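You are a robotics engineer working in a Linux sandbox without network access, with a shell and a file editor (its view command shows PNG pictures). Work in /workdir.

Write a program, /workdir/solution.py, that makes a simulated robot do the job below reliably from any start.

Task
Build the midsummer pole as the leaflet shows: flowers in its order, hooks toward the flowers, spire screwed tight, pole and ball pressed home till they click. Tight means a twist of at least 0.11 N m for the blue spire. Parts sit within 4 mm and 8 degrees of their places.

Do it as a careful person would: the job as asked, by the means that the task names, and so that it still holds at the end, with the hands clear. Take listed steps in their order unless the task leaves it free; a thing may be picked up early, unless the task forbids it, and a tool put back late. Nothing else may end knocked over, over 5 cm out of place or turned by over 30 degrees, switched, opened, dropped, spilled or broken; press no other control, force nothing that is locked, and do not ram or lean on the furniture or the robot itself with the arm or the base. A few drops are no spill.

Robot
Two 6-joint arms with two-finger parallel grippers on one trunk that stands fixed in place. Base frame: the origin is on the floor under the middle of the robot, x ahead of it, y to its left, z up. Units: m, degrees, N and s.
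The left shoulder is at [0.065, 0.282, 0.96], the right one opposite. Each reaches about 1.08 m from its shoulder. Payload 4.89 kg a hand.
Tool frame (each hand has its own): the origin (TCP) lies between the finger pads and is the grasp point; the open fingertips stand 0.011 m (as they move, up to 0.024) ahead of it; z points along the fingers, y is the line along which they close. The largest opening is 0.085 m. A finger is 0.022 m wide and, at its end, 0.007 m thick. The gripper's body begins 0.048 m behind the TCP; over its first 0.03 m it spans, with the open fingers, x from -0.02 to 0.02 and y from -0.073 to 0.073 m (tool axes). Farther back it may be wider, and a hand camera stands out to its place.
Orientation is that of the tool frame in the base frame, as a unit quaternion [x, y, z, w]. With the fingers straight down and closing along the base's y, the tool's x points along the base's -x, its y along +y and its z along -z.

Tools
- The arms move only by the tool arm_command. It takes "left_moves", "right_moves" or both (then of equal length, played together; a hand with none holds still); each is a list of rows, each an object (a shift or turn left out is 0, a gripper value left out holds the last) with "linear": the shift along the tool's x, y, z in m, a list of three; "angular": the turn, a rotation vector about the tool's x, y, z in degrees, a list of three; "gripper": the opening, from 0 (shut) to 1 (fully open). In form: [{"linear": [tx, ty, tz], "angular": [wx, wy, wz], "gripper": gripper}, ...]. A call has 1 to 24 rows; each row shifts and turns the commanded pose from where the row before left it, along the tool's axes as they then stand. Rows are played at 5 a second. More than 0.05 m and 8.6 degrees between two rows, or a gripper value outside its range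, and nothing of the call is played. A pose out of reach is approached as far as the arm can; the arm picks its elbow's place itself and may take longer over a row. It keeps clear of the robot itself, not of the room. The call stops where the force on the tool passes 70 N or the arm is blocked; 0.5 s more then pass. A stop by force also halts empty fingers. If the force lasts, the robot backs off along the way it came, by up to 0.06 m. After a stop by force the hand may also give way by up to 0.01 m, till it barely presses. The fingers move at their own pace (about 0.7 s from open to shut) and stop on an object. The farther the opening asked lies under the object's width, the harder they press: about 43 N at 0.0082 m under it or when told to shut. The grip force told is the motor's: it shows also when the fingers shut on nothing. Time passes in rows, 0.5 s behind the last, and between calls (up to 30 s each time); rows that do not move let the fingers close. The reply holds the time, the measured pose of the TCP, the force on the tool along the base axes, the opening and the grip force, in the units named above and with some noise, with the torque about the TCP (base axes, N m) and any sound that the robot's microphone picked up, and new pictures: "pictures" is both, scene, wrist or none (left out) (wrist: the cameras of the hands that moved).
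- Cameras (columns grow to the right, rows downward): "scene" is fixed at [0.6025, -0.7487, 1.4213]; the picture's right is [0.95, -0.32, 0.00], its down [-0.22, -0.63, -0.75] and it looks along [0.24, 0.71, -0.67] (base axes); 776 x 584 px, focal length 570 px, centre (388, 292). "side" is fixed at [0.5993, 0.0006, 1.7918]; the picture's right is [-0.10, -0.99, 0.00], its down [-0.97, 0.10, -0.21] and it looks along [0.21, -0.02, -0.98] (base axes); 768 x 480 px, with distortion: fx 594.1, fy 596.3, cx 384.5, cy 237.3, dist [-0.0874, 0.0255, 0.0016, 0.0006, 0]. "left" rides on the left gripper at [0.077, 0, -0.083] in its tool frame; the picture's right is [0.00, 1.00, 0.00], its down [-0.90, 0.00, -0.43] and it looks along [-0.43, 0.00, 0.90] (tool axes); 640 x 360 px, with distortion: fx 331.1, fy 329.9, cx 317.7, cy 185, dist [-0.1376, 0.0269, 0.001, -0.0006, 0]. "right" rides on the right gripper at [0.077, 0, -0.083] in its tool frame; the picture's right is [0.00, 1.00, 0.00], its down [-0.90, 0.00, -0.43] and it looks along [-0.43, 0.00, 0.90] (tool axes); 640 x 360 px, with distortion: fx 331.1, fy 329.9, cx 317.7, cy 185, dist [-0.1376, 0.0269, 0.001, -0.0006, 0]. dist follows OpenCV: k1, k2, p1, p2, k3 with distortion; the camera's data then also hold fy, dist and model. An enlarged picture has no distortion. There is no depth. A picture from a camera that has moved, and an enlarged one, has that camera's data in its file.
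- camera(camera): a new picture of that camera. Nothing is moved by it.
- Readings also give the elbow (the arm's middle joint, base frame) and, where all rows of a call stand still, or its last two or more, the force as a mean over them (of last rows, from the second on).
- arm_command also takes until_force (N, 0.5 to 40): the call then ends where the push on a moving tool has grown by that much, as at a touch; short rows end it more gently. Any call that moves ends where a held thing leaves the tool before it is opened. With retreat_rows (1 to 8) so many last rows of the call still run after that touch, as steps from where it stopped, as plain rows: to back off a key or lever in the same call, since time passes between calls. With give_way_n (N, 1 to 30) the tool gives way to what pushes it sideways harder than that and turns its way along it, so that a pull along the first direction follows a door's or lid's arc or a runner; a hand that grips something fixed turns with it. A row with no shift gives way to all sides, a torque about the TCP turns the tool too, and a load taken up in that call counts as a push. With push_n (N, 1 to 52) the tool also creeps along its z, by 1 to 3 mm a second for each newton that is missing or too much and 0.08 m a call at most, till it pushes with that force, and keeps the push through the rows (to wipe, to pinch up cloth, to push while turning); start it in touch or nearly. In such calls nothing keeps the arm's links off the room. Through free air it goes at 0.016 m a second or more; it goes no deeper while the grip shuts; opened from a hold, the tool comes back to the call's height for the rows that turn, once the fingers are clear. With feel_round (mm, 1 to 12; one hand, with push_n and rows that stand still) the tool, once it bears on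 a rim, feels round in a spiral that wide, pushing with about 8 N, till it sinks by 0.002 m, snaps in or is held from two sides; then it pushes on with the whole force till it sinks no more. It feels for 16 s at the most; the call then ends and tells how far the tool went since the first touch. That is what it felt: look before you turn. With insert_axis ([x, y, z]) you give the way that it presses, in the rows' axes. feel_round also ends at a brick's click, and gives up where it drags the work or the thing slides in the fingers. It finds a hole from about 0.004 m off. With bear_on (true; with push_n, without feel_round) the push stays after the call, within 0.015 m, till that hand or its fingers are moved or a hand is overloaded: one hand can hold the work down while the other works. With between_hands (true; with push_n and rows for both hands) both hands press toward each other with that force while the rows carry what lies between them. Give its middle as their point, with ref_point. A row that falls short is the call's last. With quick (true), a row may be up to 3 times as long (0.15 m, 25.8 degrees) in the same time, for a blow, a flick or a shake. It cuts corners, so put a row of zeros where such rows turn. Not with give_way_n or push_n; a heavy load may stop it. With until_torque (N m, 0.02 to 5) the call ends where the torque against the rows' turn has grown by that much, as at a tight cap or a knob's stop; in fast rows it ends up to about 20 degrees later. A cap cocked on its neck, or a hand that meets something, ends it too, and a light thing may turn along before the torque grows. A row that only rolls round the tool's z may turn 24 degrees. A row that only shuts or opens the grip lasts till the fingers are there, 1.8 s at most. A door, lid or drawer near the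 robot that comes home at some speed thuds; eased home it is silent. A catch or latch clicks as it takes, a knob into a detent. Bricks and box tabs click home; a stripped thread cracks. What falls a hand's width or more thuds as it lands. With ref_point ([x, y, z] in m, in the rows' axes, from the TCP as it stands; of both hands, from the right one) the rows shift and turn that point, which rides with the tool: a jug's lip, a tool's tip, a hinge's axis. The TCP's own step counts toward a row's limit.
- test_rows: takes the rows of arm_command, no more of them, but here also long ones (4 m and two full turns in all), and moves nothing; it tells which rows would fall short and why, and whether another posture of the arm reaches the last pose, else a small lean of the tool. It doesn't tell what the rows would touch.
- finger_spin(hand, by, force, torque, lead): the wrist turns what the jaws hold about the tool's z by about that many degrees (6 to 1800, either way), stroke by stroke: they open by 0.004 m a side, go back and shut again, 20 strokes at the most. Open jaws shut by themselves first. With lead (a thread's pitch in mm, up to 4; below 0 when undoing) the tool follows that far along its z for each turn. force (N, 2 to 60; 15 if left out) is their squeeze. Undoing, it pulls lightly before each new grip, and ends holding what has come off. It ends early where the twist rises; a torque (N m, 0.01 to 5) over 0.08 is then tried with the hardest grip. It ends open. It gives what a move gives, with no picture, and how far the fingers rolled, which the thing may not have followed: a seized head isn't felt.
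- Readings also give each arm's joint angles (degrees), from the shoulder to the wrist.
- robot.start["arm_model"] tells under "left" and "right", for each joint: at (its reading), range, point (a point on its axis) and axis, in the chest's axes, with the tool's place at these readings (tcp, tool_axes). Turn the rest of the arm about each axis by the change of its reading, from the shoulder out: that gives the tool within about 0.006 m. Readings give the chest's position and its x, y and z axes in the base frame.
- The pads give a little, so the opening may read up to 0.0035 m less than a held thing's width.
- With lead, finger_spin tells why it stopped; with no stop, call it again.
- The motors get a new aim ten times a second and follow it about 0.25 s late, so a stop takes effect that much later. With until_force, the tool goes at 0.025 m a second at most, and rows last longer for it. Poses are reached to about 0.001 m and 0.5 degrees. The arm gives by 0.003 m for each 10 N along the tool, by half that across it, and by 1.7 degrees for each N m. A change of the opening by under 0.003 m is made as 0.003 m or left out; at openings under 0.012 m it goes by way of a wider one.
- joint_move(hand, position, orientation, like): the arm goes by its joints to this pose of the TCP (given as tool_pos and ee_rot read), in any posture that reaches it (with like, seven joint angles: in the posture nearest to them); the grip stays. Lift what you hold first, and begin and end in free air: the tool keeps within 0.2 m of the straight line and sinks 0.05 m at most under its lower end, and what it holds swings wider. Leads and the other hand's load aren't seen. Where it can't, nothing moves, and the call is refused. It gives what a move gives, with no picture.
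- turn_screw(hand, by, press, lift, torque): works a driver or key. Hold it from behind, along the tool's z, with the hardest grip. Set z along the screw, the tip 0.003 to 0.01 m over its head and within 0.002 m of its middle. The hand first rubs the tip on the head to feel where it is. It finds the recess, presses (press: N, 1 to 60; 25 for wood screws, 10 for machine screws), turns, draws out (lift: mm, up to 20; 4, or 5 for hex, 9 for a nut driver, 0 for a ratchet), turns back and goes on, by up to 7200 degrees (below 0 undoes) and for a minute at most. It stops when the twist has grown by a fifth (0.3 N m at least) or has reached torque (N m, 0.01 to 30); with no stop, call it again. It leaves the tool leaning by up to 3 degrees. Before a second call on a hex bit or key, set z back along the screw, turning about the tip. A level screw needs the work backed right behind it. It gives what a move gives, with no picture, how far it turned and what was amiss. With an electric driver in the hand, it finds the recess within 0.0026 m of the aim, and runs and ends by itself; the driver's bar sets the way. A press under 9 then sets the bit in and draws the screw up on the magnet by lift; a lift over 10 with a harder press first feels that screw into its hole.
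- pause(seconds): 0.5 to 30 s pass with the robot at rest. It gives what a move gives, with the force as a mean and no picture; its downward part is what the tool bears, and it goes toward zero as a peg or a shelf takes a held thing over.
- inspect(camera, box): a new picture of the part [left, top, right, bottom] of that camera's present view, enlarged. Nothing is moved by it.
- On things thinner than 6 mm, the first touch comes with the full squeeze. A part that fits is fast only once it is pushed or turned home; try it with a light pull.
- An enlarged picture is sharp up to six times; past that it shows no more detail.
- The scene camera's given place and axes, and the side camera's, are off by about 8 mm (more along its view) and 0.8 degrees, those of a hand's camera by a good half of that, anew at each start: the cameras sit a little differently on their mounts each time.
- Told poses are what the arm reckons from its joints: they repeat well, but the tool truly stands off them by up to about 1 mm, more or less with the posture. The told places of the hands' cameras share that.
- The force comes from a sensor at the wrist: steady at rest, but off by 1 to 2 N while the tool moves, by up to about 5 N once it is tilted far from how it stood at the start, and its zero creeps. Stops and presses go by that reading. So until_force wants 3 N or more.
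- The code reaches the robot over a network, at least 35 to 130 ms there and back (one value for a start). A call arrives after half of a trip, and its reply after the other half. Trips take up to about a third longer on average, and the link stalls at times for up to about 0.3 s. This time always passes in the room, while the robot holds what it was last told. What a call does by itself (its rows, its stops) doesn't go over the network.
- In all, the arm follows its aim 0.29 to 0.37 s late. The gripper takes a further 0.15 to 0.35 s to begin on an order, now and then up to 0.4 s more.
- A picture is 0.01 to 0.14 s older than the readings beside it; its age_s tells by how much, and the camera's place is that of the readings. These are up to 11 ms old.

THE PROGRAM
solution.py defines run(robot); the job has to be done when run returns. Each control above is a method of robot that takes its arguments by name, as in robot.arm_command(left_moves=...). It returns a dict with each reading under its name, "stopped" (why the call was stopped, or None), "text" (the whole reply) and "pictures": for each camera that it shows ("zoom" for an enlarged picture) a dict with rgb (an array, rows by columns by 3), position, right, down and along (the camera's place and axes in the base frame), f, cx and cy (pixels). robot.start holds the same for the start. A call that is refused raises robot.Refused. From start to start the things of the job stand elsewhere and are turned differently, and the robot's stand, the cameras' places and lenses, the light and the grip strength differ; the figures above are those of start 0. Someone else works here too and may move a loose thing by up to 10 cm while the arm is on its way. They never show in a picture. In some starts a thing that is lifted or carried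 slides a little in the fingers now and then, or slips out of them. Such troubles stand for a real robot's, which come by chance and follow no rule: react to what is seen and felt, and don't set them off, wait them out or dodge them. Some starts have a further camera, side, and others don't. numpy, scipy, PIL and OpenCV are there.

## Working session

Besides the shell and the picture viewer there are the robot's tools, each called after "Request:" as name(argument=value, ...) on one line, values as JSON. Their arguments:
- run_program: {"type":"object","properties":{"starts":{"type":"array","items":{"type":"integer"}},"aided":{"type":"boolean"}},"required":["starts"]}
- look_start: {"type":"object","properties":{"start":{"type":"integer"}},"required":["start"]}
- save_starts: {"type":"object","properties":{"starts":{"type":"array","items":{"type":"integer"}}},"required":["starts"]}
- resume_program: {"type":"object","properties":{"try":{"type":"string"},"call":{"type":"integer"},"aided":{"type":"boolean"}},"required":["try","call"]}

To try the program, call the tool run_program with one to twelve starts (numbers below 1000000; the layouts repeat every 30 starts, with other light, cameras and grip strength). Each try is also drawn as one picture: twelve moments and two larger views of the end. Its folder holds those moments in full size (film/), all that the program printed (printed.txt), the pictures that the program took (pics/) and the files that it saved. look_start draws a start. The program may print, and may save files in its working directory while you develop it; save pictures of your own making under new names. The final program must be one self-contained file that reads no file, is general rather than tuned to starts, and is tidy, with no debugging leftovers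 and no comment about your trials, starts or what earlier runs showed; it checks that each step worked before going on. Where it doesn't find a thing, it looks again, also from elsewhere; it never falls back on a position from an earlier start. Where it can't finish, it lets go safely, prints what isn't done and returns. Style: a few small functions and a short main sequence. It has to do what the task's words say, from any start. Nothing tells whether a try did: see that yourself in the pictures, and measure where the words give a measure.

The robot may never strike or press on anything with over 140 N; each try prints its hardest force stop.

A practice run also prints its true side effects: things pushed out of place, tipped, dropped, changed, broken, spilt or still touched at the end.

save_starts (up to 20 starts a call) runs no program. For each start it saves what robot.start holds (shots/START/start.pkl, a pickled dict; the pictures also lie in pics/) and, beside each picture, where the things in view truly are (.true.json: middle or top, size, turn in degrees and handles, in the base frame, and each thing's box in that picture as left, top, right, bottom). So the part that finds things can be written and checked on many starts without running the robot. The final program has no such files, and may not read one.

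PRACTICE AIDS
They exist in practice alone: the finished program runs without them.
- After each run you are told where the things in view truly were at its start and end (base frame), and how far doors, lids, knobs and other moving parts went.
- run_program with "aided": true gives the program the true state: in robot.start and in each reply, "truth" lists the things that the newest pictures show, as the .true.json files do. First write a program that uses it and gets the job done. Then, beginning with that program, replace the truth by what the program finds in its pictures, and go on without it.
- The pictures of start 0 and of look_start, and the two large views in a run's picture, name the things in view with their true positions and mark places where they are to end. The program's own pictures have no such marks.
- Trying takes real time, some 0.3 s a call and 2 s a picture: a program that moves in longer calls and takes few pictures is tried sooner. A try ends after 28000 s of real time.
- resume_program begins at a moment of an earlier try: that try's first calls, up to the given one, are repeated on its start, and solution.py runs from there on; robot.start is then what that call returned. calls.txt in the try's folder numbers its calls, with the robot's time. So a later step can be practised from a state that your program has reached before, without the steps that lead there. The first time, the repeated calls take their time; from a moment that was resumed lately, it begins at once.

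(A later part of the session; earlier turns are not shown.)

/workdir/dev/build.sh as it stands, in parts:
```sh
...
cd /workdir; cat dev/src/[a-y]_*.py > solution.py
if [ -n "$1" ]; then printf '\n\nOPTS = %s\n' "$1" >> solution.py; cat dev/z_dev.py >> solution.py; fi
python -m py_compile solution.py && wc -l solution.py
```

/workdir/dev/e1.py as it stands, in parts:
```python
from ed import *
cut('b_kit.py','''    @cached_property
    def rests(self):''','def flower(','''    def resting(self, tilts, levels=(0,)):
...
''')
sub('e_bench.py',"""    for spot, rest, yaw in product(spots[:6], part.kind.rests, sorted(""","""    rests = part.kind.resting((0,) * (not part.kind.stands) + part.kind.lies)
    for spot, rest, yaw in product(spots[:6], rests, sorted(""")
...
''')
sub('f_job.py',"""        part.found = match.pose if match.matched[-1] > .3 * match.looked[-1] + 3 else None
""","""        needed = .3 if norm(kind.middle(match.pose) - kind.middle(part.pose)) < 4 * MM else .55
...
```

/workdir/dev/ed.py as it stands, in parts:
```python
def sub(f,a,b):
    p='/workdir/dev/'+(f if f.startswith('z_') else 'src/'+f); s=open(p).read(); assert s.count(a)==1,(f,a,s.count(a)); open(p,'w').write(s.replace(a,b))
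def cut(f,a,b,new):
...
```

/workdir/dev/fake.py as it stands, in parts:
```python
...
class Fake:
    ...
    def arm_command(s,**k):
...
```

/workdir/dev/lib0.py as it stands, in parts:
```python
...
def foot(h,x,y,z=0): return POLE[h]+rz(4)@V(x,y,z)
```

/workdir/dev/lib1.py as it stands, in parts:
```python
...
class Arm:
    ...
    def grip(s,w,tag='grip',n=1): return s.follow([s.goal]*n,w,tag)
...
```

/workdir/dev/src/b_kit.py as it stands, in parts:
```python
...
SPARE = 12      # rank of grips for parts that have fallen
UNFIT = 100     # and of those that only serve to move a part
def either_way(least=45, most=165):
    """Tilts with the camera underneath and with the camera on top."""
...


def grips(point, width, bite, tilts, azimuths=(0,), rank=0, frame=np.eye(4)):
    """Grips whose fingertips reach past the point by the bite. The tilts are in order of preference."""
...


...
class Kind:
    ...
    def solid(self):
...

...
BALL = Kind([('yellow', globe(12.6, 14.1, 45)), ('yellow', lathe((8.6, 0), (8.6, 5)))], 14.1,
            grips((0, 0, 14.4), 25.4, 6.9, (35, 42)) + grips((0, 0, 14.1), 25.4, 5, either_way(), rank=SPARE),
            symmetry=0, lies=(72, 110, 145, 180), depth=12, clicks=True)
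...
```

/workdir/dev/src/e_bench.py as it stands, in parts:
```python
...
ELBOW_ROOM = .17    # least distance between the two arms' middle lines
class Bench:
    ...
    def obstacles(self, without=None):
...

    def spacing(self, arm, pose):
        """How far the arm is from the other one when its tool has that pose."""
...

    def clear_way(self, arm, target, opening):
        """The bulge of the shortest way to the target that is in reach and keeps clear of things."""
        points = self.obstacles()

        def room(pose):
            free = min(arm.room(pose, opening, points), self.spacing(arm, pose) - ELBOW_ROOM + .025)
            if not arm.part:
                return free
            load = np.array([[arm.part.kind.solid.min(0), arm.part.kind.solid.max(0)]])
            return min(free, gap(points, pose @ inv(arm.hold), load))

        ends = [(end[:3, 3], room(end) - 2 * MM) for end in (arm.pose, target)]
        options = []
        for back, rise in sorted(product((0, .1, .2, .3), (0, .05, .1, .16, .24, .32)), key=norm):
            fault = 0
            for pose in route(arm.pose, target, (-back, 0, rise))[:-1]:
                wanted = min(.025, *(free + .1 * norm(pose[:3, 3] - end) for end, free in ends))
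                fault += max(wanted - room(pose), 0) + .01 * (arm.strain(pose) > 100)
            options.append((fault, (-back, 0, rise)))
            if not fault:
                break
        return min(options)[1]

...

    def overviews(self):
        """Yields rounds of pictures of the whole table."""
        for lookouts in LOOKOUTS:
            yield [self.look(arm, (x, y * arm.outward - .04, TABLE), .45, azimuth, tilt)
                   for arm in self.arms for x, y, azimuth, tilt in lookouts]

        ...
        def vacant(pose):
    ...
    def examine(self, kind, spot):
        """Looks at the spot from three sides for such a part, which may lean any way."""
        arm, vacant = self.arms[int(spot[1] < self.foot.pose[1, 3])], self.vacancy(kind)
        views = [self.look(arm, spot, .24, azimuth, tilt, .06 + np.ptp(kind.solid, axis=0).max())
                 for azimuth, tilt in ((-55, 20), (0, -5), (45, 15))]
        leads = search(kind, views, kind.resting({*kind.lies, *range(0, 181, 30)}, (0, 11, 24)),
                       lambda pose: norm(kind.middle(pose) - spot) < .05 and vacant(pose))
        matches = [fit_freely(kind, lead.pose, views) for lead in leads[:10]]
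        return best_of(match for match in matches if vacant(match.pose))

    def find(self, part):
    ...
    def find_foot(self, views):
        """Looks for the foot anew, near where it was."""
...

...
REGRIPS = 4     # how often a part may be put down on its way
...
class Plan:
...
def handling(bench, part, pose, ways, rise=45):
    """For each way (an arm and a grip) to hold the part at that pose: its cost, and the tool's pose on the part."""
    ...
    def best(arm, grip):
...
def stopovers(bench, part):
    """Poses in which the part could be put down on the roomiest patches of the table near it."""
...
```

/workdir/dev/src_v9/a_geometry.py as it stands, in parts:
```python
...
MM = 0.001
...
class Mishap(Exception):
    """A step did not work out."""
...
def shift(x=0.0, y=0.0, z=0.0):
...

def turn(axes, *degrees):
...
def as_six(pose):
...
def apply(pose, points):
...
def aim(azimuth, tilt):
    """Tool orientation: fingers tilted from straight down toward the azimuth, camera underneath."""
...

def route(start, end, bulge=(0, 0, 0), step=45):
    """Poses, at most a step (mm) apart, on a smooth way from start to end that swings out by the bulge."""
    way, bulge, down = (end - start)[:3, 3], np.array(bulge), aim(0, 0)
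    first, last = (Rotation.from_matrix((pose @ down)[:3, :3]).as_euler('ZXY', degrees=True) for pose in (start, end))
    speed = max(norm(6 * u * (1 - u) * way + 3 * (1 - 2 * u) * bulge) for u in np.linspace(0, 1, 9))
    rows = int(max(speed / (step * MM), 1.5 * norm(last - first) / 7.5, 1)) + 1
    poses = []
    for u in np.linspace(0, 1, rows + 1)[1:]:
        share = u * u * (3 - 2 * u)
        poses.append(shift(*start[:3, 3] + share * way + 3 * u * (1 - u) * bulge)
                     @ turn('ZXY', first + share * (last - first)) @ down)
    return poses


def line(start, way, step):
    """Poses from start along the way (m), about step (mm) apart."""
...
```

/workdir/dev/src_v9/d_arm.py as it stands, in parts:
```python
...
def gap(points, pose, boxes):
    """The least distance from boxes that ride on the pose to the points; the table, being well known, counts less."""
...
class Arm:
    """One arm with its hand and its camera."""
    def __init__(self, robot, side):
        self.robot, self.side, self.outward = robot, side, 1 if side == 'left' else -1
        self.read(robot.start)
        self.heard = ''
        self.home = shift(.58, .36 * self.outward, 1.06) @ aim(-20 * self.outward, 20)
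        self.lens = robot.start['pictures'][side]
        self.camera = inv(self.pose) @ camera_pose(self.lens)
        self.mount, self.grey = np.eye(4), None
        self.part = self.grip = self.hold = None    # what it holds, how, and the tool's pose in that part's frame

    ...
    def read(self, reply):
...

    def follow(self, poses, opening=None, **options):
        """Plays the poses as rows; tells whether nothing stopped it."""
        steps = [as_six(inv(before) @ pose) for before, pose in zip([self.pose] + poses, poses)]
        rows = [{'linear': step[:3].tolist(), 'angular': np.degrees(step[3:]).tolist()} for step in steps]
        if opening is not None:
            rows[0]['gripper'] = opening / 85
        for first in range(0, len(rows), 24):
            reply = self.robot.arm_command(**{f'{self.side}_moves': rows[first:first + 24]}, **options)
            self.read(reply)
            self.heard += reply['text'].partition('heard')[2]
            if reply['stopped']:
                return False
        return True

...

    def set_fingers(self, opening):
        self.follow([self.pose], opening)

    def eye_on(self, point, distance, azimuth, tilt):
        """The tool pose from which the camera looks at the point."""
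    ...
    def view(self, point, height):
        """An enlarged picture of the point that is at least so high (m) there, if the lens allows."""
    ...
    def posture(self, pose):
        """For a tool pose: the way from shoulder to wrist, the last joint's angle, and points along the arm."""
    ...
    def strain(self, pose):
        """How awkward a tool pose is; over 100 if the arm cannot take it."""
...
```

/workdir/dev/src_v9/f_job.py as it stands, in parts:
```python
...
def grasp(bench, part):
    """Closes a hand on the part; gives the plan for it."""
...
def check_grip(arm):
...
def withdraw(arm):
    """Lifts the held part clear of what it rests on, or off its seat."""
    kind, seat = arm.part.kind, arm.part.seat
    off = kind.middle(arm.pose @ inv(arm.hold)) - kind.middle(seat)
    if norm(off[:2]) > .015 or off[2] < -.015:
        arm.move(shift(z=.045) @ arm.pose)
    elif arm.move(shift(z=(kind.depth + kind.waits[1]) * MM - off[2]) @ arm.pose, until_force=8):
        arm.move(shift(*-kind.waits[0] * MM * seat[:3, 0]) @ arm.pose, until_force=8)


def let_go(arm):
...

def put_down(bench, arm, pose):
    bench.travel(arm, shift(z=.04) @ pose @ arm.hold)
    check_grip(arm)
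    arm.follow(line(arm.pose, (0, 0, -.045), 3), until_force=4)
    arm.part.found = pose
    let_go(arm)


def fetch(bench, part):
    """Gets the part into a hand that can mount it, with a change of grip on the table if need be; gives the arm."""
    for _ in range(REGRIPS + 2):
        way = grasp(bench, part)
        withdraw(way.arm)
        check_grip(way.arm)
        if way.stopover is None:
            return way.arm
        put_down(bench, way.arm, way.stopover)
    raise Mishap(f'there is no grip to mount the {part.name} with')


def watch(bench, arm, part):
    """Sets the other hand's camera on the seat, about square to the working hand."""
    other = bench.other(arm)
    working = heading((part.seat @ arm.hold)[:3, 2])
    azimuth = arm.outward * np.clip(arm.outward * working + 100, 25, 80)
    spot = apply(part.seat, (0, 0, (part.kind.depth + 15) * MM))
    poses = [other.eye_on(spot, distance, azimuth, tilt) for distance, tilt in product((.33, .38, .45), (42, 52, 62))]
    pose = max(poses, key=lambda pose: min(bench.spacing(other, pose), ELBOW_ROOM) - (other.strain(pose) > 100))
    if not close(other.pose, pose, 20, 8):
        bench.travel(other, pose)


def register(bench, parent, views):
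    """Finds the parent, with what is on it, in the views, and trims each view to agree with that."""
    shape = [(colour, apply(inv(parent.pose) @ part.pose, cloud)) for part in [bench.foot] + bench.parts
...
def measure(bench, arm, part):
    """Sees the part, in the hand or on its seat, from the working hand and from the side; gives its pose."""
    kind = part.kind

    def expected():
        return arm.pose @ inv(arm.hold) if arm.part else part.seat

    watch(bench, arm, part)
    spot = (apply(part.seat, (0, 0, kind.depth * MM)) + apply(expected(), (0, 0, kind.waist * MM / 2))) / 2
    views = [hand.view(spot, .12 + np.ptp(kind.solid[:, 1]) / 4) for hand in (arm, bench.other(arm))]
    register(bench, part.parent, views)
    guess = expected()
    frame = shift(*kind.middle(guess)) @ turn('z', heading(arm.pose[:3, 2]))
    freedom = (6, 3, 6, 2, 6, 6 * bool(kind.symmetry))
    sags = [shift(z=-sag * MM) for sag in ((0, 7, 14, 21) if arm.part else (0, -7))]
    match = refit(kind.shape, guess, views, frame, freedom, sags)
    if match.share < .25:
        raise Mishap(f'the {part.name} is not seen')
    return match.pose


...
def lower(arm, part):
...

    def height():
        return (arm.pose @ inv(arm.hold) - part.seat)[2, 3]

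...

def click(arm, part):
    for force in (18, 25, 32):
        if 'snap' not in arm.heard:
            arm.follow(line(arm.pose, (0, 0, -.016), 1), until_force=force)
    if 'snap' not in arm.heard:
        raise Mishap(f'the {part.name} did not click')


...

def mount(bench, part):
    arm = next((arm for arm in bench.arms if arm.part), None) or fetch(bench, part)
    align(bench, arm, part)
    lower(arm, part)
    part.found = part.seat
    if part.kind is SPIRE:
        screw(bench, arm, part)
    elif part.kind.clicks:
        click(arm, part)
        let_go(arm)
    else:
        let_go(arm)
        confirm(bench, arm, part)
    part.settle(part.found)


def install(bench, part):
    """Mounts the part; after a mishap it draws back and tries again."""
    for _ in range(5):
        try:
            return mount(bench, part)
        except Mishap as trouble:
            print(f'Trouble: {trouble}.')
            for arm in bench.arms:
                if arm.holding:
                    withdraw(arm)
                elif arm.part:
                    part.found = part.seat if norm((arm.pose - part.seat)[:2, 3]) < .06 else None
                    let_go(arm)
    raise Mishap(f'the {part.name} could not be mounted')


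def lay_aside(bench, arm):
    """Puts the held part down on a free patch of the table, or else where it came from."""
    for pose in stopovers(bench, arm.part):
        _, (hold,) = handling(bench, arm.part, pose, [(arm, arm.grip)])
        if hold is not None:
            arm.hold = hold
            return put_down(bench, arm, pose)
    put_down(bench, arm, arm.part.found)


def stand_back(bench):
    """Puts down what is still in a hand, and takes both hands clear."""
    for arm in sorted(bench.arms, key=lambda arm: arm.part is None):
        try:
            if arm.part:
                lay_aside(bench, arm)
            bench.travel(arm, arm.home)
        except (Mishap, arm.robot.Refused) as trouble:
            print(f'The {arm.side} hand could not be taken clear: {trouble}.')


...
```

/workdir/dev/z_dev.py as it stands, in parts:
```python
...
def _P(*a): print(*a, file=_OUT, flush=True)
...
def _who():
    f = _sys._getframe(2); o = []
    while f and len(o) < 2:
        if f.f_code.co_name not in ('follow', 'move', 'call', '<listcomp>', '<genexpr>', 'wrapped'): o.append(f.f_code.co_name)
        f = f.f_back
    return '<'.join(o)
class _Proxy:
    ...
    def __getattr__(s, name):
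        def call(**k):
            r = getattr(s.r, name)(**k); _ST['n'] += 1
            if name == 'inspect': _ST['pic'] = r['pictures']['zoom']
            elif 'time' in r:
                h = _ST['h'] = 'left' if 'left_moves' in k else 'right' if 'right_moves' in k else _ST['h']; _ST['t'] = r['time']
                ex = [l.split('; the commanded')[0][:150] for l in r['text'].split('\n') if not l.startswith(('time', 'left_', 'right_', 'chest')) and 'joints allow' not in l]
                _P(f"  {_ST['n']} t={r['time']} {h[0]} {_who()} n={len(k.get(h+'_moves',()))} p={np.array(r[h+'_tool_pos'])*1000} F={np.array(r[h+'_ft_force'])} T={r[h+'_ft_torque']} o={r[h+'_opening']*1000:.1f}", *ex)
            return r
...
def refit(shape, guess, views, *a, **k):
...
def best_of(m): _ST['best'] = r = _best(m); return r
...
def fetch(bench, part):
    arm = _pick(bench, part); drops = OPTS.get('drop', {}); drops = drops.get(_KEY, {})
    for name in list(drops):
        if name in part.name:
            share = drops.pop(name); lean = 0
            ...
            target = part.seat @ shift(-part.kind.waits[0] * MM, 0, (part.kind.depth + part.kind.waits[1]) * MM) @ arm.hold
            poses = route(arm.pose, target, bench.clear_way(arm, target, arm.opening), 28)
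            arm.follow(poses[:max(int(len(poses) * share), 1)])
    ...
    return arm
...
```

```bash
cd /workdir/dev; cp -r src src_v10; cat > /tmp/w.py <<'EOF'
import sys; sys.path.insert(0,'/workdir/dev')
from ed import *
# geometry
sub('a_geometry.py','''def route(start, end, bulge=(0, 0, 0), step=45):
    """Poses, at most a step (mm) apart, on a smooth way from start to end that swings out by the bulge."""
''','''def route(start, end, bulge, step, swing):
    """Poses, at most a step (mm) apart, on a smooth way from start to end that swings out by the bulge.

    Of the ways round the vertical, it takes the one that comes nearest to the swing (degrees).
    """
''')
sub('a_geometry.py','''    speed = max(''','''    last[0] += 360 * round((first[0] + swing - last[0]) / 360)
    speed = max(''')
# kit
sub('b_kit.py',"grips((0, 0, 14.1), 25.4, 5, either_way(), rank=SPARE)","grips((0, 0, 14.1), 25.4, 5, either_way(), rank=UNFIT)")
# arm
sub('d_arm.py',"shift(.58, .36 * self.outward, 1.06)","shift(.52, .52 * self.outward, 1.08)")
cut('d_arm.py','    def follow(self','    def set_fingers','''    def rows(self, poses):
        steps = [as_six(inv(before) @ pose) for before, pose in zip([self.pose] + poses, poses)]
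        return [{'linear': step[:3].tolist(), 'angular': np.degrees(step[3:]).tolist()} for step in steps]

    def can_follow(self, poses):
        """Tells whether the poses are within the joints' ranges and clear of the robot itself."""
        rows = self.rows(poses[::-(len(poses) // 24 + 1)][::-1])
        return 'fall short' not in self.robot.test_rows(**{f'{self.side}_moves': rows})['text']

    def follow(self, poses, opening=None, **options):
        """Plays the poses as rows; tells whether it got to the end."""
        rows = self.rows(poses)
        if opening is not None:
            rows[0]['gripper'] = opening / 85
        for first in range(0, len(rows), 24):
            reply = self.robot.arm_command(**{f'{self.side}_moves': rows[first:first + 24]}, **options)
            self.read(reply)
            self.heard += reply['text'].partition('heard')[2]
            if reply['stopped'] or 'out of reach' in reply['text']:
                return False
        return True

    def route(self, target, bulge=(0, 0, 0)):
        swing = self.posture(target)[1] - self.posture(self.pose)[1]    # the last joint cannot go all the way round
        return route(self.pose, target, bulge, 28 if self.part else 45, swing) + [target]

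    def move(self, target, **options):
        return self.follow(self.route(target), **options)

''')
# bench
cut('e_bench.py','    def clear_way(','    def overviews','''    def routes(self, arm, target, opening):
        """Yields routes to the target with the least room along them: first the short ones that keep well clear."""
        points = self.obstacles()

        def room(pose):
            free = min(arm.room(pose, opening, points), self.spacing(arm, pose) - ELBOW_ROOM + .025)
            if not arm.part:
                return free
            load = np.array([[arm.part.kind.solid.min(0), arm.part.kind.solid.max(0)]])
            return min(free, gap(points, pose @ inv(arm.hold), load))

        ends, others = [(end[:3, 3], room(end) - 2 * MM) for end in (arm.pose, target)], []
        for back, rise in sorted(product((0, .1, .2, .3), (0, .05, .1, .16, .24, .32)), key=norm):
            poses = arm.route(target, (-back, 0, rise))
            rooms, fault = [room(pose) for pose in poses], 0
            for pose, left in zip(poses[:-2], rooms):
                wanted = min(.025, *(free + .1 * norm(pose[:3, 3] - end) for end, free in ends))
                fault += max(wanted - left, 0) + .01 * (arm.strain(pose) > 100)
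            if fault:
                others.append((fault, poses, min(rooms)))
            else:
                yield poses, min(rooms)
        yield from (option[1:] for option in sorted(others, key=lambda option: option[0]))

    def go(self, arm, target, opening=None):
        """Takes the best route that the arm can follow, by feel if it may touch; tells whether there was one."""
        for poses, room in self.routes(arm, target, opening or arm.opening):
            if arm.can_follow(poses):
                if arm.follow(poses, opening, **({'until_force': 12} if room < 0 else {})):
                    return True
                raise Mishap(f'the {arm.side} arm was stopped on its way')
        return False

    def reach(self, arm, target, opening=None):
        """Goes to the target, after sending the other hand home if it is in the way; tells whether it could."""
        other = self.other(arm)
        if min(self.spacing(arm, pose) for pose in arm.route(target)) > ELBOW_ROOM and self.go(arm, target, opening):
            return True
        if not other.part:
            self.go(other, other.home)
        return self.go(arm, target, opening)

    def travel(self, arm, target, opening=None):
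        if not self.reach(arm, target, opening):
            raise Mishap(f'the {arm.side} arm finds no way')

    def look(self, arm, point, distance, azimuth, tilt, height=1):
        """A picture of the point; the hand leans more or keeps farther off where it has to."""
        points = self.obstacles()
        poses = [arm.eye_on(point, distance + farther, azimuth * arm.outward, tilt + more)
                 for more, farther in product((0, 15, 30, 45), (0, .06, .12))]
        if not any(arm.strain(pose) < 100 and arm.room(pose, 85, points) > .02 and self.reach(arm, pose)
                   for pose in poses):
            self.travel(arm, arm.home)
        return arm.view(point, height)

''')
sub('e_bench.py','''        return best_of(match for match in matches if vacant(match.pose))
''','''        best = best_of(match for match in matches if vacant(match.pose))
        upright = best_of(lead for lead in leads if lead.pose[2, 2] > .999)
        return best if best.share > upright.share + .05 else upright
''')
# job
sub('f_job.py','''    if norm(off[:2]) > .015 or off[2] < -.015:
        arm.move(shift(z=.045) @ arm.pose)
    elif arm.move(shift(z=(kind.depth + kind.waits[1]) * MM - off[2]) @ arm.pose, until_force=8):
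''','''    clear = shift(z=(kind.depth + kind.waits[1]) * MM - off[2]) @ arm.pose
    if norm(off[:2]) > .015 or off[2] < -.015:
        arm.move(shift(z=.045) @ arm.pose)
    elif any(arm.move(clear, until_force=8) for _ in range(2)):     # letting up on a push also ends a move
''')
cut('f_job.py','def put_down','def watch','''def put_down(bench, arm, pose):
    bench.travel(arm, shift(z=.04) @ pose @ arm.hold)
    check_grip(arm)
    arm.follow(line(arm.pose, (0, 0, -.045), 3), until_force=4)
    arm.part.found = None if arm.part.kind is BALL else pose    # the ball may roll
    let_go(arm)


def lay_aside(bench, arm):
    """Puts the held part down on a free patch of the table, upright if it can; or else where it came from."""
    for pose in stopovers(bench, arm.part):
        _, (hold,) = handling(bench, arm.part, pose, [(arm, arm.grip)])
        if hold is not None:
            arm.hold = hold
            return put_down(bench, arm, pose)
    put_down(bench, arm, arm.part.found)


def fetch(bench, part):
    """Gets the part into a hand that can mount it, with a change of grip on the table if need be; gives the arm."""
    for _ in range(REGRIPS + 2):
        way = grasp(bench, part)
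        withdraw(way.arm)
        check_grip(way.arm)
        if way.stopover is not None:
            put_down(bench, way.arm, way.stopover)
        elif part.kind is BALL and part.found[2, 2] < .999:     # only standing shows just where its hole is
            lay_aside(bench, way.arm)
        else:
            return way.arm
    raise Mishap(f'there is no grip to mount the {part.name} with')


''')
s=open('/workdir/dev/src/f_job.py').read(); i=s.rindex('def lay_aside'); j=s.index('def stand_back'); open('/workdir/dev/src/f_job.py','w').write(s[:i]+'''def review(bench):
    """Looks the work over, twice where in doubt; gives the parts that have come out of their holes or off their hooks."""

    def seen(part):
        middle = part.kind.middle(part.pose)
        views = [arm.view(middle, .12) for arm in bench.arms]
        return fit(part.kind.shape, part.pose, views, shift(*middle), (3, 3, 3, 3, 3, 3), (5, 3, 2, 1.2), .7).share > .25

    doubtful = [part for part in bench.parts if part.kind.stands and not part.kind.clicks]
    for azimuth, tilt in ((-25, 40), (-50, 30)):
        if doubtful:
            spot = apply(bench.foot.pose, (-.03, 0, .12))
            bench.find_foot([bench.look(arm, spot, .38, azimuth, tilt) for arm in bench.arms])
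            doubtful = [part for part in doubtful if not seen(part)]
    return doubtful


'''+s[j:])
sub('f_job.py','''    poses = [other.eye_on(spot, distance, azimuth, tilt) for distance, tilt in product((.33, .38, .45), (42, 52, 62))]
''','''    tilts = (62, 52, 42) if part.kind is BALL else (42, 52, 62)     # seen from above, a finger hides the ball's neck
    poses = [other.eye_on(spot, distance, azimuth, tilt) for distance, tilt in product((.33, .38, .45), tilts)]
''')
sub('f_job.py','''    sags = [shift(z=-sag * MM) for sag in ((0, 7, 14, 21) if arm.part else (0, -7))]
    match = refit(kind.shape, guess, views, frame, freedom, sags)
''','''    jumps = [shift(z=-sag * MM) for sag in ((0, 7, 14, 21) if arm.part else (0, -7))]
    if kind is BALL:    # it can roll any way between the fingers
        freedom = (6, 3, 6, 8, 8, 0)
        jumps += [turn('xy', *lean) for lean in product((-20, 0, 20), repeat=2)]
    match = refit(kind.shape, guess, views, frame, freedom, jumps)
''')
cut('f_job.py','    def height():','def click','''    def offset():
        return (arm.pose @ inv(arm.hold) - part.seat)[:3, 3]

    def seated():
        return abs(offset()[2]) < 5.5 * MM and norm(offset()[:2]) < 4.5 * MM

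    if not arm.move(part.seat @ shift(z=(kind.depth + min(kind.waits[1], 3)) * MM) @ arm.hold, until_force=5):
        raise Mishap(f'the {part.name} met something')
    for _ in range(2):
        way = offset()[2] + 1.5 * MM
        slow = min(way, .024)
        poses = line(arm.pose, (0, 0, -slow), 1.5)
        arm.follow(poses + line(poses[-1], (0, 0, slow - way), 5), until_force=6)
        check_grip(arm)
        if not seated():
            arm.follow([arm.pose] * 3, push_n=6, feel_round=3, insert_axis=(-arm.pose[2, :3]).tolist())
        if seated():
            return
        if offset()[2] < 5.5 * MM:
            break
    raise Mishap(f'the {part.name} does not go in')


''')
sub('f_job.py','''def mount(bench, part):
    arm = next((arm for arm in bench.arms if arm.part), None) or fetch(bench, part)
''','''def mount(bench, part, new_grip):
    arm = next((arm for arm in bench.arms if arm.part), None)
    if arm and new_grip:
        lay_aside(bench, arm)
    if not arm or new_grip:
        arm = fetch(bench, part)
''')
sub('f_job.py','''    """Mounts the part; after a mishap it draws back and tries again."""
    for _ in range(5):
        try:
            return mount(bench, part)
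''','''    """Mounts the part; after a mishap it draws back and tries again, and after two it takes a new grip."""
    for attempt in range(6):
        try:
            return mount(bench, part, attempt % 2 == 0 or part.kind is BALL)
''')
sub('f_job.py','''            install(bench, part)
    except''','''            install(bench, part)
        missing = review(bench)
        for part in missing:
            part.placed, part.found = False, None
        for part in missing:
            install(bench, part)
    except''')
# dev wrapper
sub('z_dev.py',"poses = route(arm.pose, target, bench.clear_way(arm, target, arm.opening), 28)","poses = next(bench.routes(arm, target, arm.opening))[0]")
sub('z_dev.py',"            elif 'time' in r:","            elif name == 'test_rows':\n                if 'fall short' in r['text']: _P(f\"  {_ST['n']} test\", r['text'][:140])\n            elif 'time' in r:")
sub('z_dev.py',"('follow', 'move', 'call',","('follow', 'move', 'call', 'go', 'reach',")
sub('z_dev.py',"""n={len(k.get(h+'_moves',()))} p=""","""n={len(k.get(h+'_moves',()))}{' GUARDED'*(k.get('until_force')==12)} p=""")
EOF
python /tmp/w.py; ./build.sh; cd ..; python - <<'EOF'
import pickle,numpy as np,solution as s
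class R: start=pickle.load(open('shots/0/start.pkl','rb'))
for side in('left','right'):
    a=s.Arm(R,side); print(side,[[round(a.posture(s.shift(.7,y,.85)@s.aim(az,t))[1]) for az in(-170,-90,0,90,170)] for y,t in((.3,10),(-.3,-45),(0,70))])
EOF
```

```text
1307 solution.py
left [[172, 95, 1, -93, -170], [130, 33, -26, -131, 152], [171, 75, -12, -156, 176]]
right [[-151, 133, 42, -51, -132], [169, 67, -1, -71, -171], [-176, 156, 12, -75, -171]]
```

```bash
cd /workdir; wc -l dev/src/*; cat dev/src/a_geometry.py dev/src/b_kit.py dev/src/d_arm.py
```

```text
  101 dev/src/a_geometry.py
  220 dev/src/b_kit.py
  268 dev/src/c_vision.py
  122 dev/src/d_arm.py
  257 dev/src/e_bench.py
  339 dev/src/f_job.py
 1307 total
"""Builds the midsummer pole kit with two arms.

One arm carries each part while the other watches from the side. Parts are located by fitting
their outlines to the pictures of the hand cameras.

Poses are 4 x 4 matrices in the base frame. A part's own frame has its origin in the middle of
its underside, z up and x away from the robot.
"""
from dataclasses import dataclass
from functools import cache, cached_property
from itertools import islice, product

import cv2
import numpy as np
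from numpy.linalg import inv, norm
from scipy.linalg import block_diag
from scipy.ndimage import uniform_filter1d
from scipy.optimize import least_squares
from scipy.spatial import Delaunay, cKDTree
from scipy.spatial.distance import cdist
from scipy.spatial.transform import Rotation

MM = 0.001
TABLE = 0.74


class Mishap(Exception):
    """A step did not work out."""


# ---------------------------------------------------------------- geometry

def shift(x=0.0, y=0.0, z=0.0):
    pose = np.eye(4)
    pose[:3, 3] = x, y, z
    return pose


def turn(axes, *degrees):
    pose = np.eye(4)
    pose[:3, :3] = Rotation.from_euler(axes, np.squeeze(degrees), degrees=True).as_matrix()
    return pose


def nudge(six):
    """The pose given by a shift and a rotation vector."""
    pose = shift(*six[:3])
    pose[:3, :3] = Rotation.from_rotvec(six[3:]).as_matrix()
    return pose


def as_six(pose):
    return np.r_[pose[:3, 3], Rotation.from_matrix(pose[:3, :3]).as_rotvec()]


def apply(pose, points):
    return np.asarray(points) @ pose[:3, :3].T + pose[:3, 3]


def close(first, second, millimetres, degrees):
    six = as_six(inv(first) @ second)
    return norm(six[:3]) <= millimetres * MM and norm(six[3:]) <= np.radians(degrees)


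def apart(point, others, distance):
    return all(norm(point - other) > distance for other in others)


def aim(azimuth, tilt):
    """Tool orientation: fingers tilted from straight down toward the azimuth, camera underneath."""
    return turn('ZY', azimuth, 180 - tilt)


def heading(direction):
    return np.degrees(np.arctan2(direction[1], direction[0]))


def route(start, end, bulge, step, swing):
    """Poses, at most a step (mm) apart, on a smooth way from start to end that swings out by the bulge.

    Of the ways round the vertical, it takes the one that comes nearest to the swing (degrees).
    """
    way, bulge, down = (end - start)[:3, 3], np.array(bulge), aim(0, 0)
    first, last = (Rotation.from_matrix((pose @ down)[:3, :3]).as_euler('ZXY', degrees=True) for pose in (start, end))
    last[0] += 360 * round((first[0] + swing - last[0]) / 360)
    speed = max(norm(6 * u * (1 - u) * way + 3 * (1 - 2 * u) * bulge) for u in np.linspace(0, 1, 9))
    rows = int(max(speed / (step * MM), 1.5 * norm(last - first) / 7.5, 1)) + 1
    poses = []
    for u in np.linspace(0, 1, rows + 1)[1:]:
        share = u * u * (3 - 2 * u)
        poses.append(shift(*start[:3, 3] + share * way + 3 * u * (1 - u) * bulge)
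                     @ turn('ZXY', first + share * (last - first)) @ down)
    return poses


def line(start, way, step):
    """Poses from start along the way (m), about step (mm) apart."""
    rows = int(np.ceil(norm(way) / (step * MM)))
    return [shift(*np.multiply(way, k / rows)) @ start for k in range(1, rows + 1)]


# ---------------------------------------------------------------- the kit (sizes in mm)

def block(xs, ys, zs):
    return np.array(list(product(xs, ys, zs))) * MM


def square(*levels):
    """The corners of squares (half width, height) about the z axis."""
    return np.vstack([block((-half, half), (-half, half), (z,)) for half, z in levels])


def lathe(*rings, at=(0, 0), sides=24):
    """Points on rings (radius, height) about an upright axis."""
    angles = np.arange(sides) * 2 * np.pi / sides
    return np.array([(at[0] + r * np.cos(a), at[1] + r * np.sin(a), z) for r, z in rings for a in angles]) * MM


def globe(radius, height, lowest=0, step=15):
    angles = np.radians(range(lowest, 181, step))
    return lathe(*zip(radius * np.sin(angles), height - radius * np.cos(angles)), sides=360 // step)


def fingertips(opening):
    """How far the fingertips stand ahead of the TCP at this opening."""
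    return 24 - 13 * (opening / 85) ** 1.7


@dataclass(eq=False)
class Grip:
    """One way to hold a part."""
    pose: np.ndarray    # of the tool, in the part's frame
    width: float
    opening: float      # before and after
    rank: float         # how poor it is for mounting


SPARE = 12      # rank of grips for parts that have fallen
UNFIT = 100     # and of those that only serve to move a part


def either_way(least=45, most=165):
    """Tilts with the camera underneath and with the camera on top."""
    return [sign * tilt for tilt in range(least, most + 1, 15) for sign in (1, -1)]


def grips(point, width, bite, tilts, azimuths=(0,), rank=0, frame=np.eye(4)):
    """Grips whose fingertips reach past the point by the bite. The tilts are in order of preference."""
    centre = shift(*np.multiply(point, MM)) @ frame
    reach = shift(z=(bite - fingertips(width)) * MM)
    return [Grip(centre @ aim(azimuth, tilt) @ reach, width, width + slack, rank + k + tight)
            for (k, tilt), azimuth, (slack, tight) in product(enumerate(tilts), azimuths, ((14, 0), (7, 6)))]


MARKS = ('hole', 'heart')   # flat pieces that lie inside a part's outline


@dataclass(eq=False)
class Kind:
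    """What the program knows about one kind of part."""
    shape: list             # convex pieces, each a colour and its corners; the first is the body
    waist: float            # height of the body's middle
    grips: list = ()
    symmetry: int = 360     # turn about z that leaves it the same; 0 if it is round
    twins: list = ()        # further turns, about its middle, that leave it the same
    stands: float = 0       # height of its underside over the table, as supplied
    lies: tuple = ()        # tilts about y at which it can come to rest
    depth: float = 18       # how far it goes in or on
    waits: tuple = (0, 22)  # where it is held to be measured: in front of its seat, and over its entry
    clicks: bool = False

    def middle(self, pose):
        return apply(pose, (0, 0, self.waist * MM))

    def filling(self, *colours):
        """Points that fill the part's pieces of these colours."""
        clouds = []
        for cloud in (cloud for colour, cloud in self.shape if colour in colours):
            low, high = cloud.min(0) / MM, cloud.max(0) / MM
            spacing = 7 if min(high[:2] - low[:2]) > 50 else 4
            grid = block(*[np.linspace(a, b, int((b - a) / spacing) + 2) for a, b in zip(low, high)])
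            clouds += [cloud[::len(cloud) // 60 + 1], grid[Delaunay(cloud).find_simplex(grid, tol=1e-6) >= 0]]
        return np.vstack(clouds)

    @cached_property
    def solid(self):
        return self.filling(*{colour for colour, _ in self.shape} - set(MARKS))

    @cached_property
    def turns(self):
        middle = shift(z=self.waist * MM)
        return np.array([middle @ twin @ turn('z', angle) @ inv(middle)
                         for twin in (np.eye(4), *self.twins) for angle in range(0, 360, self.symmetry or 15)])

    @cached_property
    def supplied(self):
        return shift(z=TABLE + self.stands * MM)

    def resting(self, tilts, levels=(0,)):
        """Its poses with these tilts about y, at these levels over the table, with the middle over the origin."""
        poses = [turn('y', tilt) @ shift(z=-self.waist * MM) for tilt in tilts]
        return [shift(z=TABLE + level * MM - apply(pose, self.solid)[:, 2].min()) @ pose
                for level in levels for pose in poses]


def flower(colour):
    petals = [(colour, lathe((4.6, 47), (4.6, 57), at=(8.4 * np.sin(a), 8.4 * np.cos(a)), sides=12))
              for a in np.radians(range(0, 360, 60))]
    heart = [('heart', lathe((4.3, 58)))] * (colour == 'white')    # white petals hardly stand out from the table
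    around = range(0, 60, 15)
    holds = (grips((0, 0, 52), 26, 8.3, (30, 38, 46), around) + grips((0, 0, 52), 26, 4, either_way(), around, SPARE)
             + grips((0, 0, 32), 8, 3, either_way(), around, SPARE + 6))
    return Kind(petals + heart + [('wood', lathe((3, 0), (4, 1.5), (4, 47)))], 52, holds, 60, stands=6, lies=(80, 180))


def bar(half, hook, depth):
    hooks = [('wood', block(xs, (y - 2.5, y + 2.5), zs))
             for y in (hook, -hook) for xs, zs in (((-37, -11), (3, 8)), ((-41, -37), (3, 13)))]
    holds = []
    for side in (-1, 1):    # slanting in from an end, else across the middle, else by a hook
        for aside, (rank, tilt) in product((15, 30), enumerate((45, 55, 35))):
            point = (0, side * aside, 1.5 + 11 * np.sin(np.radians(tilt)))
            holds += grips(point, 22, 0, (-tilt,), (90 * side,), rank + aside / 15)
        holds += grips((0, 0, 7), 22, 4, (0, -20, 180, -160, -135), (90 * side,), UNFIT)
        for sign in (1, -1):
            tilts = np.multiply((35, 50, 130, 145), sign)
            holds += grips((-26, side * hook, 6.5), 5, -3, tilts, (90 - 90 * sign,), UNFIT + 30)
    return Kind([('green', block((-11, 11), (-half, half), (0, 14)))] + hooks, 7, holds,
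                lies=(90, 180), depth=depth, waits=(35, 20))


def wreath(radius):
    beads = [globe(4.75, 0, step=30) + np.array([0, np.sin(a), np.cos(a)]) * (radius - 4.2) * MM + (0, 0, radius * MM)
             for a in np.radians(range(0, 361, 20))]
    holds = (grips((0, 0, radius), 2 * radius, 4.5, (40, 46, 52))
             + grips((0, 0, radius), 2 * radius, 2.2, (80, -80, 90, -90), rank=SPARE))
    return Kind([('green', np.vstack(pair)) for pair in zip(beads, beads[1:])], radius, holds, 180,
                [turn('x', angle) for angle in range(15, 360, 15)],
                stands=6, lies=(90,), depth=radius - 7, waits=(34, 0))


def rack(depth, width, height):
    corners = block((-depth / 2, depth / 2), (-width / 2, width / 2), (0, height))
    return Kind([('wood', corners)], height / 2, symmetry=180)


FLOWER_ORDER = ('white', 'blue', 'yellow', 'pink', 'red', 'purple', 'orange')
FLOWER_HOLES = [(-66, 37 * k) for k in range(3, -4, -1)]
BIRCH_HOLES = [(20, 105), (20, -105)]
RACKS = rack(103, 230, 24), rack(89, 230, 24), rack(56, 270, 11)
FOOT = Kind([('green', block((-88, 48), (-135, 135), (6, 24))), ('hole', square((7.4, 24)))]
            + [('hole', lathe((4.4, 24), at=hole)) for hole in FLOWER_HOLES + BIRCH_HOLES], 24)
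BIRCH = Kind([('green', lathe((4.5, 48), (12.3, 54), (16.4, 61), (16.8, 67), (15.5, 77), (12.6, 86), (7.3, 95),
                              (2, 100.5))),
              ('pale', lathe((3, 0), (4, 1.5), (4, 48)))], 68,
             grips((0, 0, 66), 33, 9.4, (35, 43, 51)) + grips((0, 0, 66), 33, 8, either_way(), rank=SPARE)
             + grips((0, 0, 25), 8, 3, either_way(45, 90), rank=UNFIT),
             symmetry=0, stands=6, lies=(79,))
POLE = Kind([('green', lathe((11.9, 18), (11.9, 162))), ('wood', square((6, 0), (7, 2), (7, 18))),
             ('wood', square((5, 162), (5, 231), (3.4, 233.5))),
             ('steel', lathe((2.6, 234), (2.6, 246), (1.5, 247.7)))], 90,
            grips((0, 0, 82), 24, 8.5, (46, 52), range(0, 90, 15))
            + grips((0, 0, 110), 24, 4.5, either_way(60, 90), range(0, 90, 15), SPARE)
            + grips((0, 0, 50), 24, 4.5, either_way(90, 135), range(0, 90, 15), UNFIT),
            symmetry=90, stands=6, lies=(90,), clicks=True)
SLEEVE = Kind([('green', lathe((12, 0), (12, 46)))], 23,
              grips((0, 0, 35), 23, 8.6, (35, 43, 51)) + grips((0, 0, 31), 23, 4.5, either_way(45, 90), rank=SPARE)
              + grips((0, 0, 23), 46, 5, (0,), rank=UNFIT, frame=turn('x', 90)),
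              symmetry=0, twins=[turn('x', 180)], lies=(90,), depth=72)
SPIRE = Kind([('blue', lathe((13, 0), (13.6, 1), (13.6, 16), (7.1, 36))),
              ('wood', lathe((3.5, 36), (3.5, 46), (2.3, 48)))], 10,
             grips((3, 0, 19.5), 27, 8.1, (33,)) + grips((0, 0, 13), 27, 5, either_way(), rank=UNFIT),
             symmetry=0, lies=(90, 108), depth=12)
BALL = Kind([('yellow', globe(12.6, 14.1, 45)), ('yellow', lathe((8.6, 0), (8.6, 5)))], 14.1,
            grips((0, 0, 14.4), 25.4, 6.9, (35, 42)) + grips((0, 0, 14.1), 25.4, 5, either_way(), rank=UNFIT),
            symmetry=0, lies=(72, 110, 145, 180), depth=12, clicks=True)
LONG_BAR, SHORT_BAR = BARS = bar(104, 92, 86), bar(54, 42, 26)
LARGE_WREATH, SMALL_WREATH = wreath(25.3), wreath(20.4)


@dataclass(eq=False)
class Part:
    name: str
    kind: Kind
    parent: 'Part' = None
    offset: tuple = ()          # of its seat from the parent's origin
    found: np.ndarray = None    # where it was last seen
    placed: bool = False
    slack: tuple = (0,) * 6     # how it sits off its seat, within its play

    @property
    def seat(self):
        return self.parent.pose @ shift(*np.multiply(self.offset, MM))

    @property
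    def pose(self):
        return self.seat @ nudge(self.slack) if self.placed else self.found

    def settle(self, pose):
        """Notes that it is mounted, and just how."""
        self.slack, self.placed = as_six(inv(self.seat) @ pose) * (1, 1, 0, 0, 0, 1), True


def leaflet():
    """The foot, and the parts in the order in which the leaflet mounts them."""
    foot = Part('foot', FOOT)
    pole = Part('pole', POLE, foot, (0, 0, 6))
    long_bar = Part('long bar', LONG_BAR, pole, (0, 0, 162))
    short_bar = Part('short bar', SHORT_BAR, pole, (0, 0, 222))
    spire = Part('spire', SPIRE, pole, (0, 0, 236))
    return foot, [
        *(Part(f'{hue} flower', flower(hue), foot, (*hole, 6)) for hue, hole in zip(FLOWER_ORDER, FLOWER_HOLES)),
        *(Part(f'{side} birch', BIRCH, foot, (*hole, 6)) for side, hole in zip(('left', 'right'), BIRCH_HOLES)),
        pole, long_bar, Part('sleeve', SLEEVE, pole, (0, 0, 176)), short_bar,
        spire, Part('ball', BALL, spire, (0, 0, 36)),
        Part('large left wreath', LARGE_WREATH, long_bar, (-25, 92, -34.8)),
        Part('large right wreath', LARGE_WREATH, long_bar, (-25, -92, -34.8)),
        Part('small left wreath', SMALL_WREATH, short_bar, (-25, 42, -25)),
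        Part('small right wreath', SMALL_WREATH, short_bar, (-25, -42, -25))]


# ---------------------------------------------------------------- arms

REACH = 0.812               # longest way from shoulder to wrist that is used
STANDOFF = shift(z=-.06)    # from where a hand comes to a grip, and to where it draws back


@cache
def gripper_boxes(opening):
    """The gripper as boxes in the tool frame (lowest and highest corner), for an opening in mm."""
    half, tip = opening / 2, fingertips(max(opening - 12, 0))
    finger = [((-11, half, tip - 8), (11, half + 7, tip)), ((-11, half, tip - 37), (11, half + 12.5, tip - 8)),
              ((-14, half, -48), (14, half + 24, tip - 37))]
    other = [((a[0], -b[1], a[2]), (b[0], -a[1], b[2])) for a, b in finger]
    body = [((-20, -73, -85), (20, 73, -48)), ((-56, -73, -300), (45, 73, -85)), ((45, -22, -124), (104, 22, -90))]
    return np.array(finger + other + body) * MM


def gap(points, pose, boxes):
    """The least distance from boxes that ride on the pose to the points; the table, being well known, counts less."""
    local = apply(inv(pose), points)
    local = local[((local > boxes.min((0, 1)) - .03) & (local < boxes.max((0, 1)) + .03)).all(1), None]
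    lowest = pose[2, 3] + (boxes * pose[2, :3]).min(1).sum(1).min()
    return min(np.maximum(boxes[:, 0] - local, local - boxes[:, 1]).max(2).min(initial=.03), lowest - TABLE + 4 * MM
               if lowest > TABLE - MM else -1)


class Arm:
    """One arm with its hand and its camera."""

    def __init__(self, robot, side):
        self.robot, self.side, self.outward = robot, side, 1 if side == 'left' else -1
        self.read(robot.start)
        self.heard = ''
        self.home = shift(.52, .52 * self.outward, 1.08) @ aim(-20 * self.outward, 20)
        self.lens = robot.start['pictures'][side]
        self.camera = inv(self.pose) @ camera_pose(self.lens)
        self.mount, self.grey = np.eye(4), None
        self.part = self.grip = self.hold = None    # what it holds, how, and the tool's pose in that part's frame

    @property
    def holding(self):
        return self.part is not None and 1 < self.opening < self.grip.width + 4

    def read(self, reply):
        self.pose = shift(*reply[f'{self.side}_tool_pos'])
        self.pose[:3, :3] = Rotation.from_quat(reply[f'{self.side}_ee_rot']).as_matrix()
        self.opening = reply[f'{self.side}_opening'] / MM
        self.force, self.twist = np.array(reply[f'{self.side}_ft_force']), reply[f'{self.side}_ft_torque'][2]

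    def rows(self, poses):
        steps = [as_six(inv(before) @ pose) for before, pose in zip([self.pose] + poses, poses)]
        return [{'linear': step[:3].tolist(), 'angular': np.degrees(step[3:]).tolist()} for step in steps]

    def can_follow(self, poses):
        """Tells whether the poses are within the joints' ranges and clear of the robot itself."""
        rows = self.rows(poses[::-(len(poses) // 24 + 1)][::-1])
        return 'fall short' not in self.robot.test_rows(**{f'{self.side}_moves': rows})['text']

    def follow(self, poses, opening=None, **options):
        """Plays the poses as rows; tells whether it got to the end."""
        rows = self.rows(poses)
        if opening is not None:
            rows[0]['gripper'] = opening / 85
        for first in range(0, len(rows), 24):
            reply = self.robot.arm_command(**{f'{self.side}_moves': rows[first:first + 24]}, **options)
            self.read(reply)
            self.heard += reply['text'].partition('heard')[2]
            if reply['stopped'] or 'out of reach' in reply['text']:
                return False
        return True

    def route(self, target, bulge=(0, 0, 0)):
        swing = self.posture(target)[1] - self.posture(self.pose)[1]    # the last joint cannot go all the way round
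        return route(self.pose, target, bulge, 28 if self.part else 45, swing) + [target]

    def move(self, target, **options):
        return self.follow(self.route(target), **options)

    def set_fingers(self, opening):
        self.follow([self.pose], opening)

    def eye_on(self, point, distance, azimuth, tilt):
        """The tool pose from which the camera looks at the point."""
        return shift(*point) @ aim(azimuth, tilt) @ shift(*-apply(self.camera, (0, 0, distance)))

    def view(self, point, height):
        """An enlarged picture of the point that is at least so high (m) there, if the lens allows."""
        seen = apply(inv(self.pose @ self.camera), point)
        size = np.array(self.lens['rgb'].shape[1::-1])
        half = size / 2 * min(height / seen[2] * self.lens['f'] / size[1], 1)
        centre = np.clip(seen[:2] / seen[2] * self.lens['f'] + (self.lens['cx'], self.lens['cy']), half, size - half)
        reply = self.robot.inspect(camera=self.side, box=[round(edge) for edge in (*centre - half, *centre + half)])
        view = View(reply['pictures']['zoom'], self.mount, self.grey, seen[2])
        self.grey = view.grey
        return view

    def posture(self, pose):
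        """For a tool pose: the way from shoulder to wrist, the last joint's angle, and points along the arm."""
        along = pose[:3, 2]
        hand = pose[:3, 3] - .242 * along
        shoulder = np.array([.06, .42 * self.outward, .96])
        way = hand - shoulder
        pan = np.arctan2(way[1], way[0]) + self.outward * np.arcsin(min(.133 / norm(way[:2]), 1))
        across = np.array([-np.sin(pan), np.cos(pan), 0])
        link = np.cross(along, across) / norm(np.cross(along, across))
        wrist = hand - .1 * link + .133 * self.outward * across
        points = [*np.linspace(pose[:3, 3], hand, 4), hand - .1 * link, *np.linspace(wrist, shoulder, 6)[:3]]
        return norm(wrist - shoulder), heading((-link @ pose[:3, 0], link @ pose[:3, 1])), np.array(points)

    def strain(self, pose):
        """How awkward a tool pose is; over 100 if the arm cannot take it."""
        stretch, roll, points = self.posture(pose)
        sideways = abs(pose[:3, 2] @ (points[5] - points[4])) > .12     # the wrist's axes would fall in line
        impossible = stretch > REACH or abs(roll) > 160 or sideways or points[4, 2] < TABLE + .08
        return abs(roll) / 60 + 100 * max(stretch - .77, 0) + 100 * impossible

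    def room(self, pose, opening, points):
        """How far gripper and wrist stand from the points."""
        wrist = cdist(self.posture(pose)[2][4:7], points[points[:, 2] > TABLE + .1]).min(initial=1) - .07
        return min(gap(points, pose, gripper_boxes(round(opening))), wrist)
```

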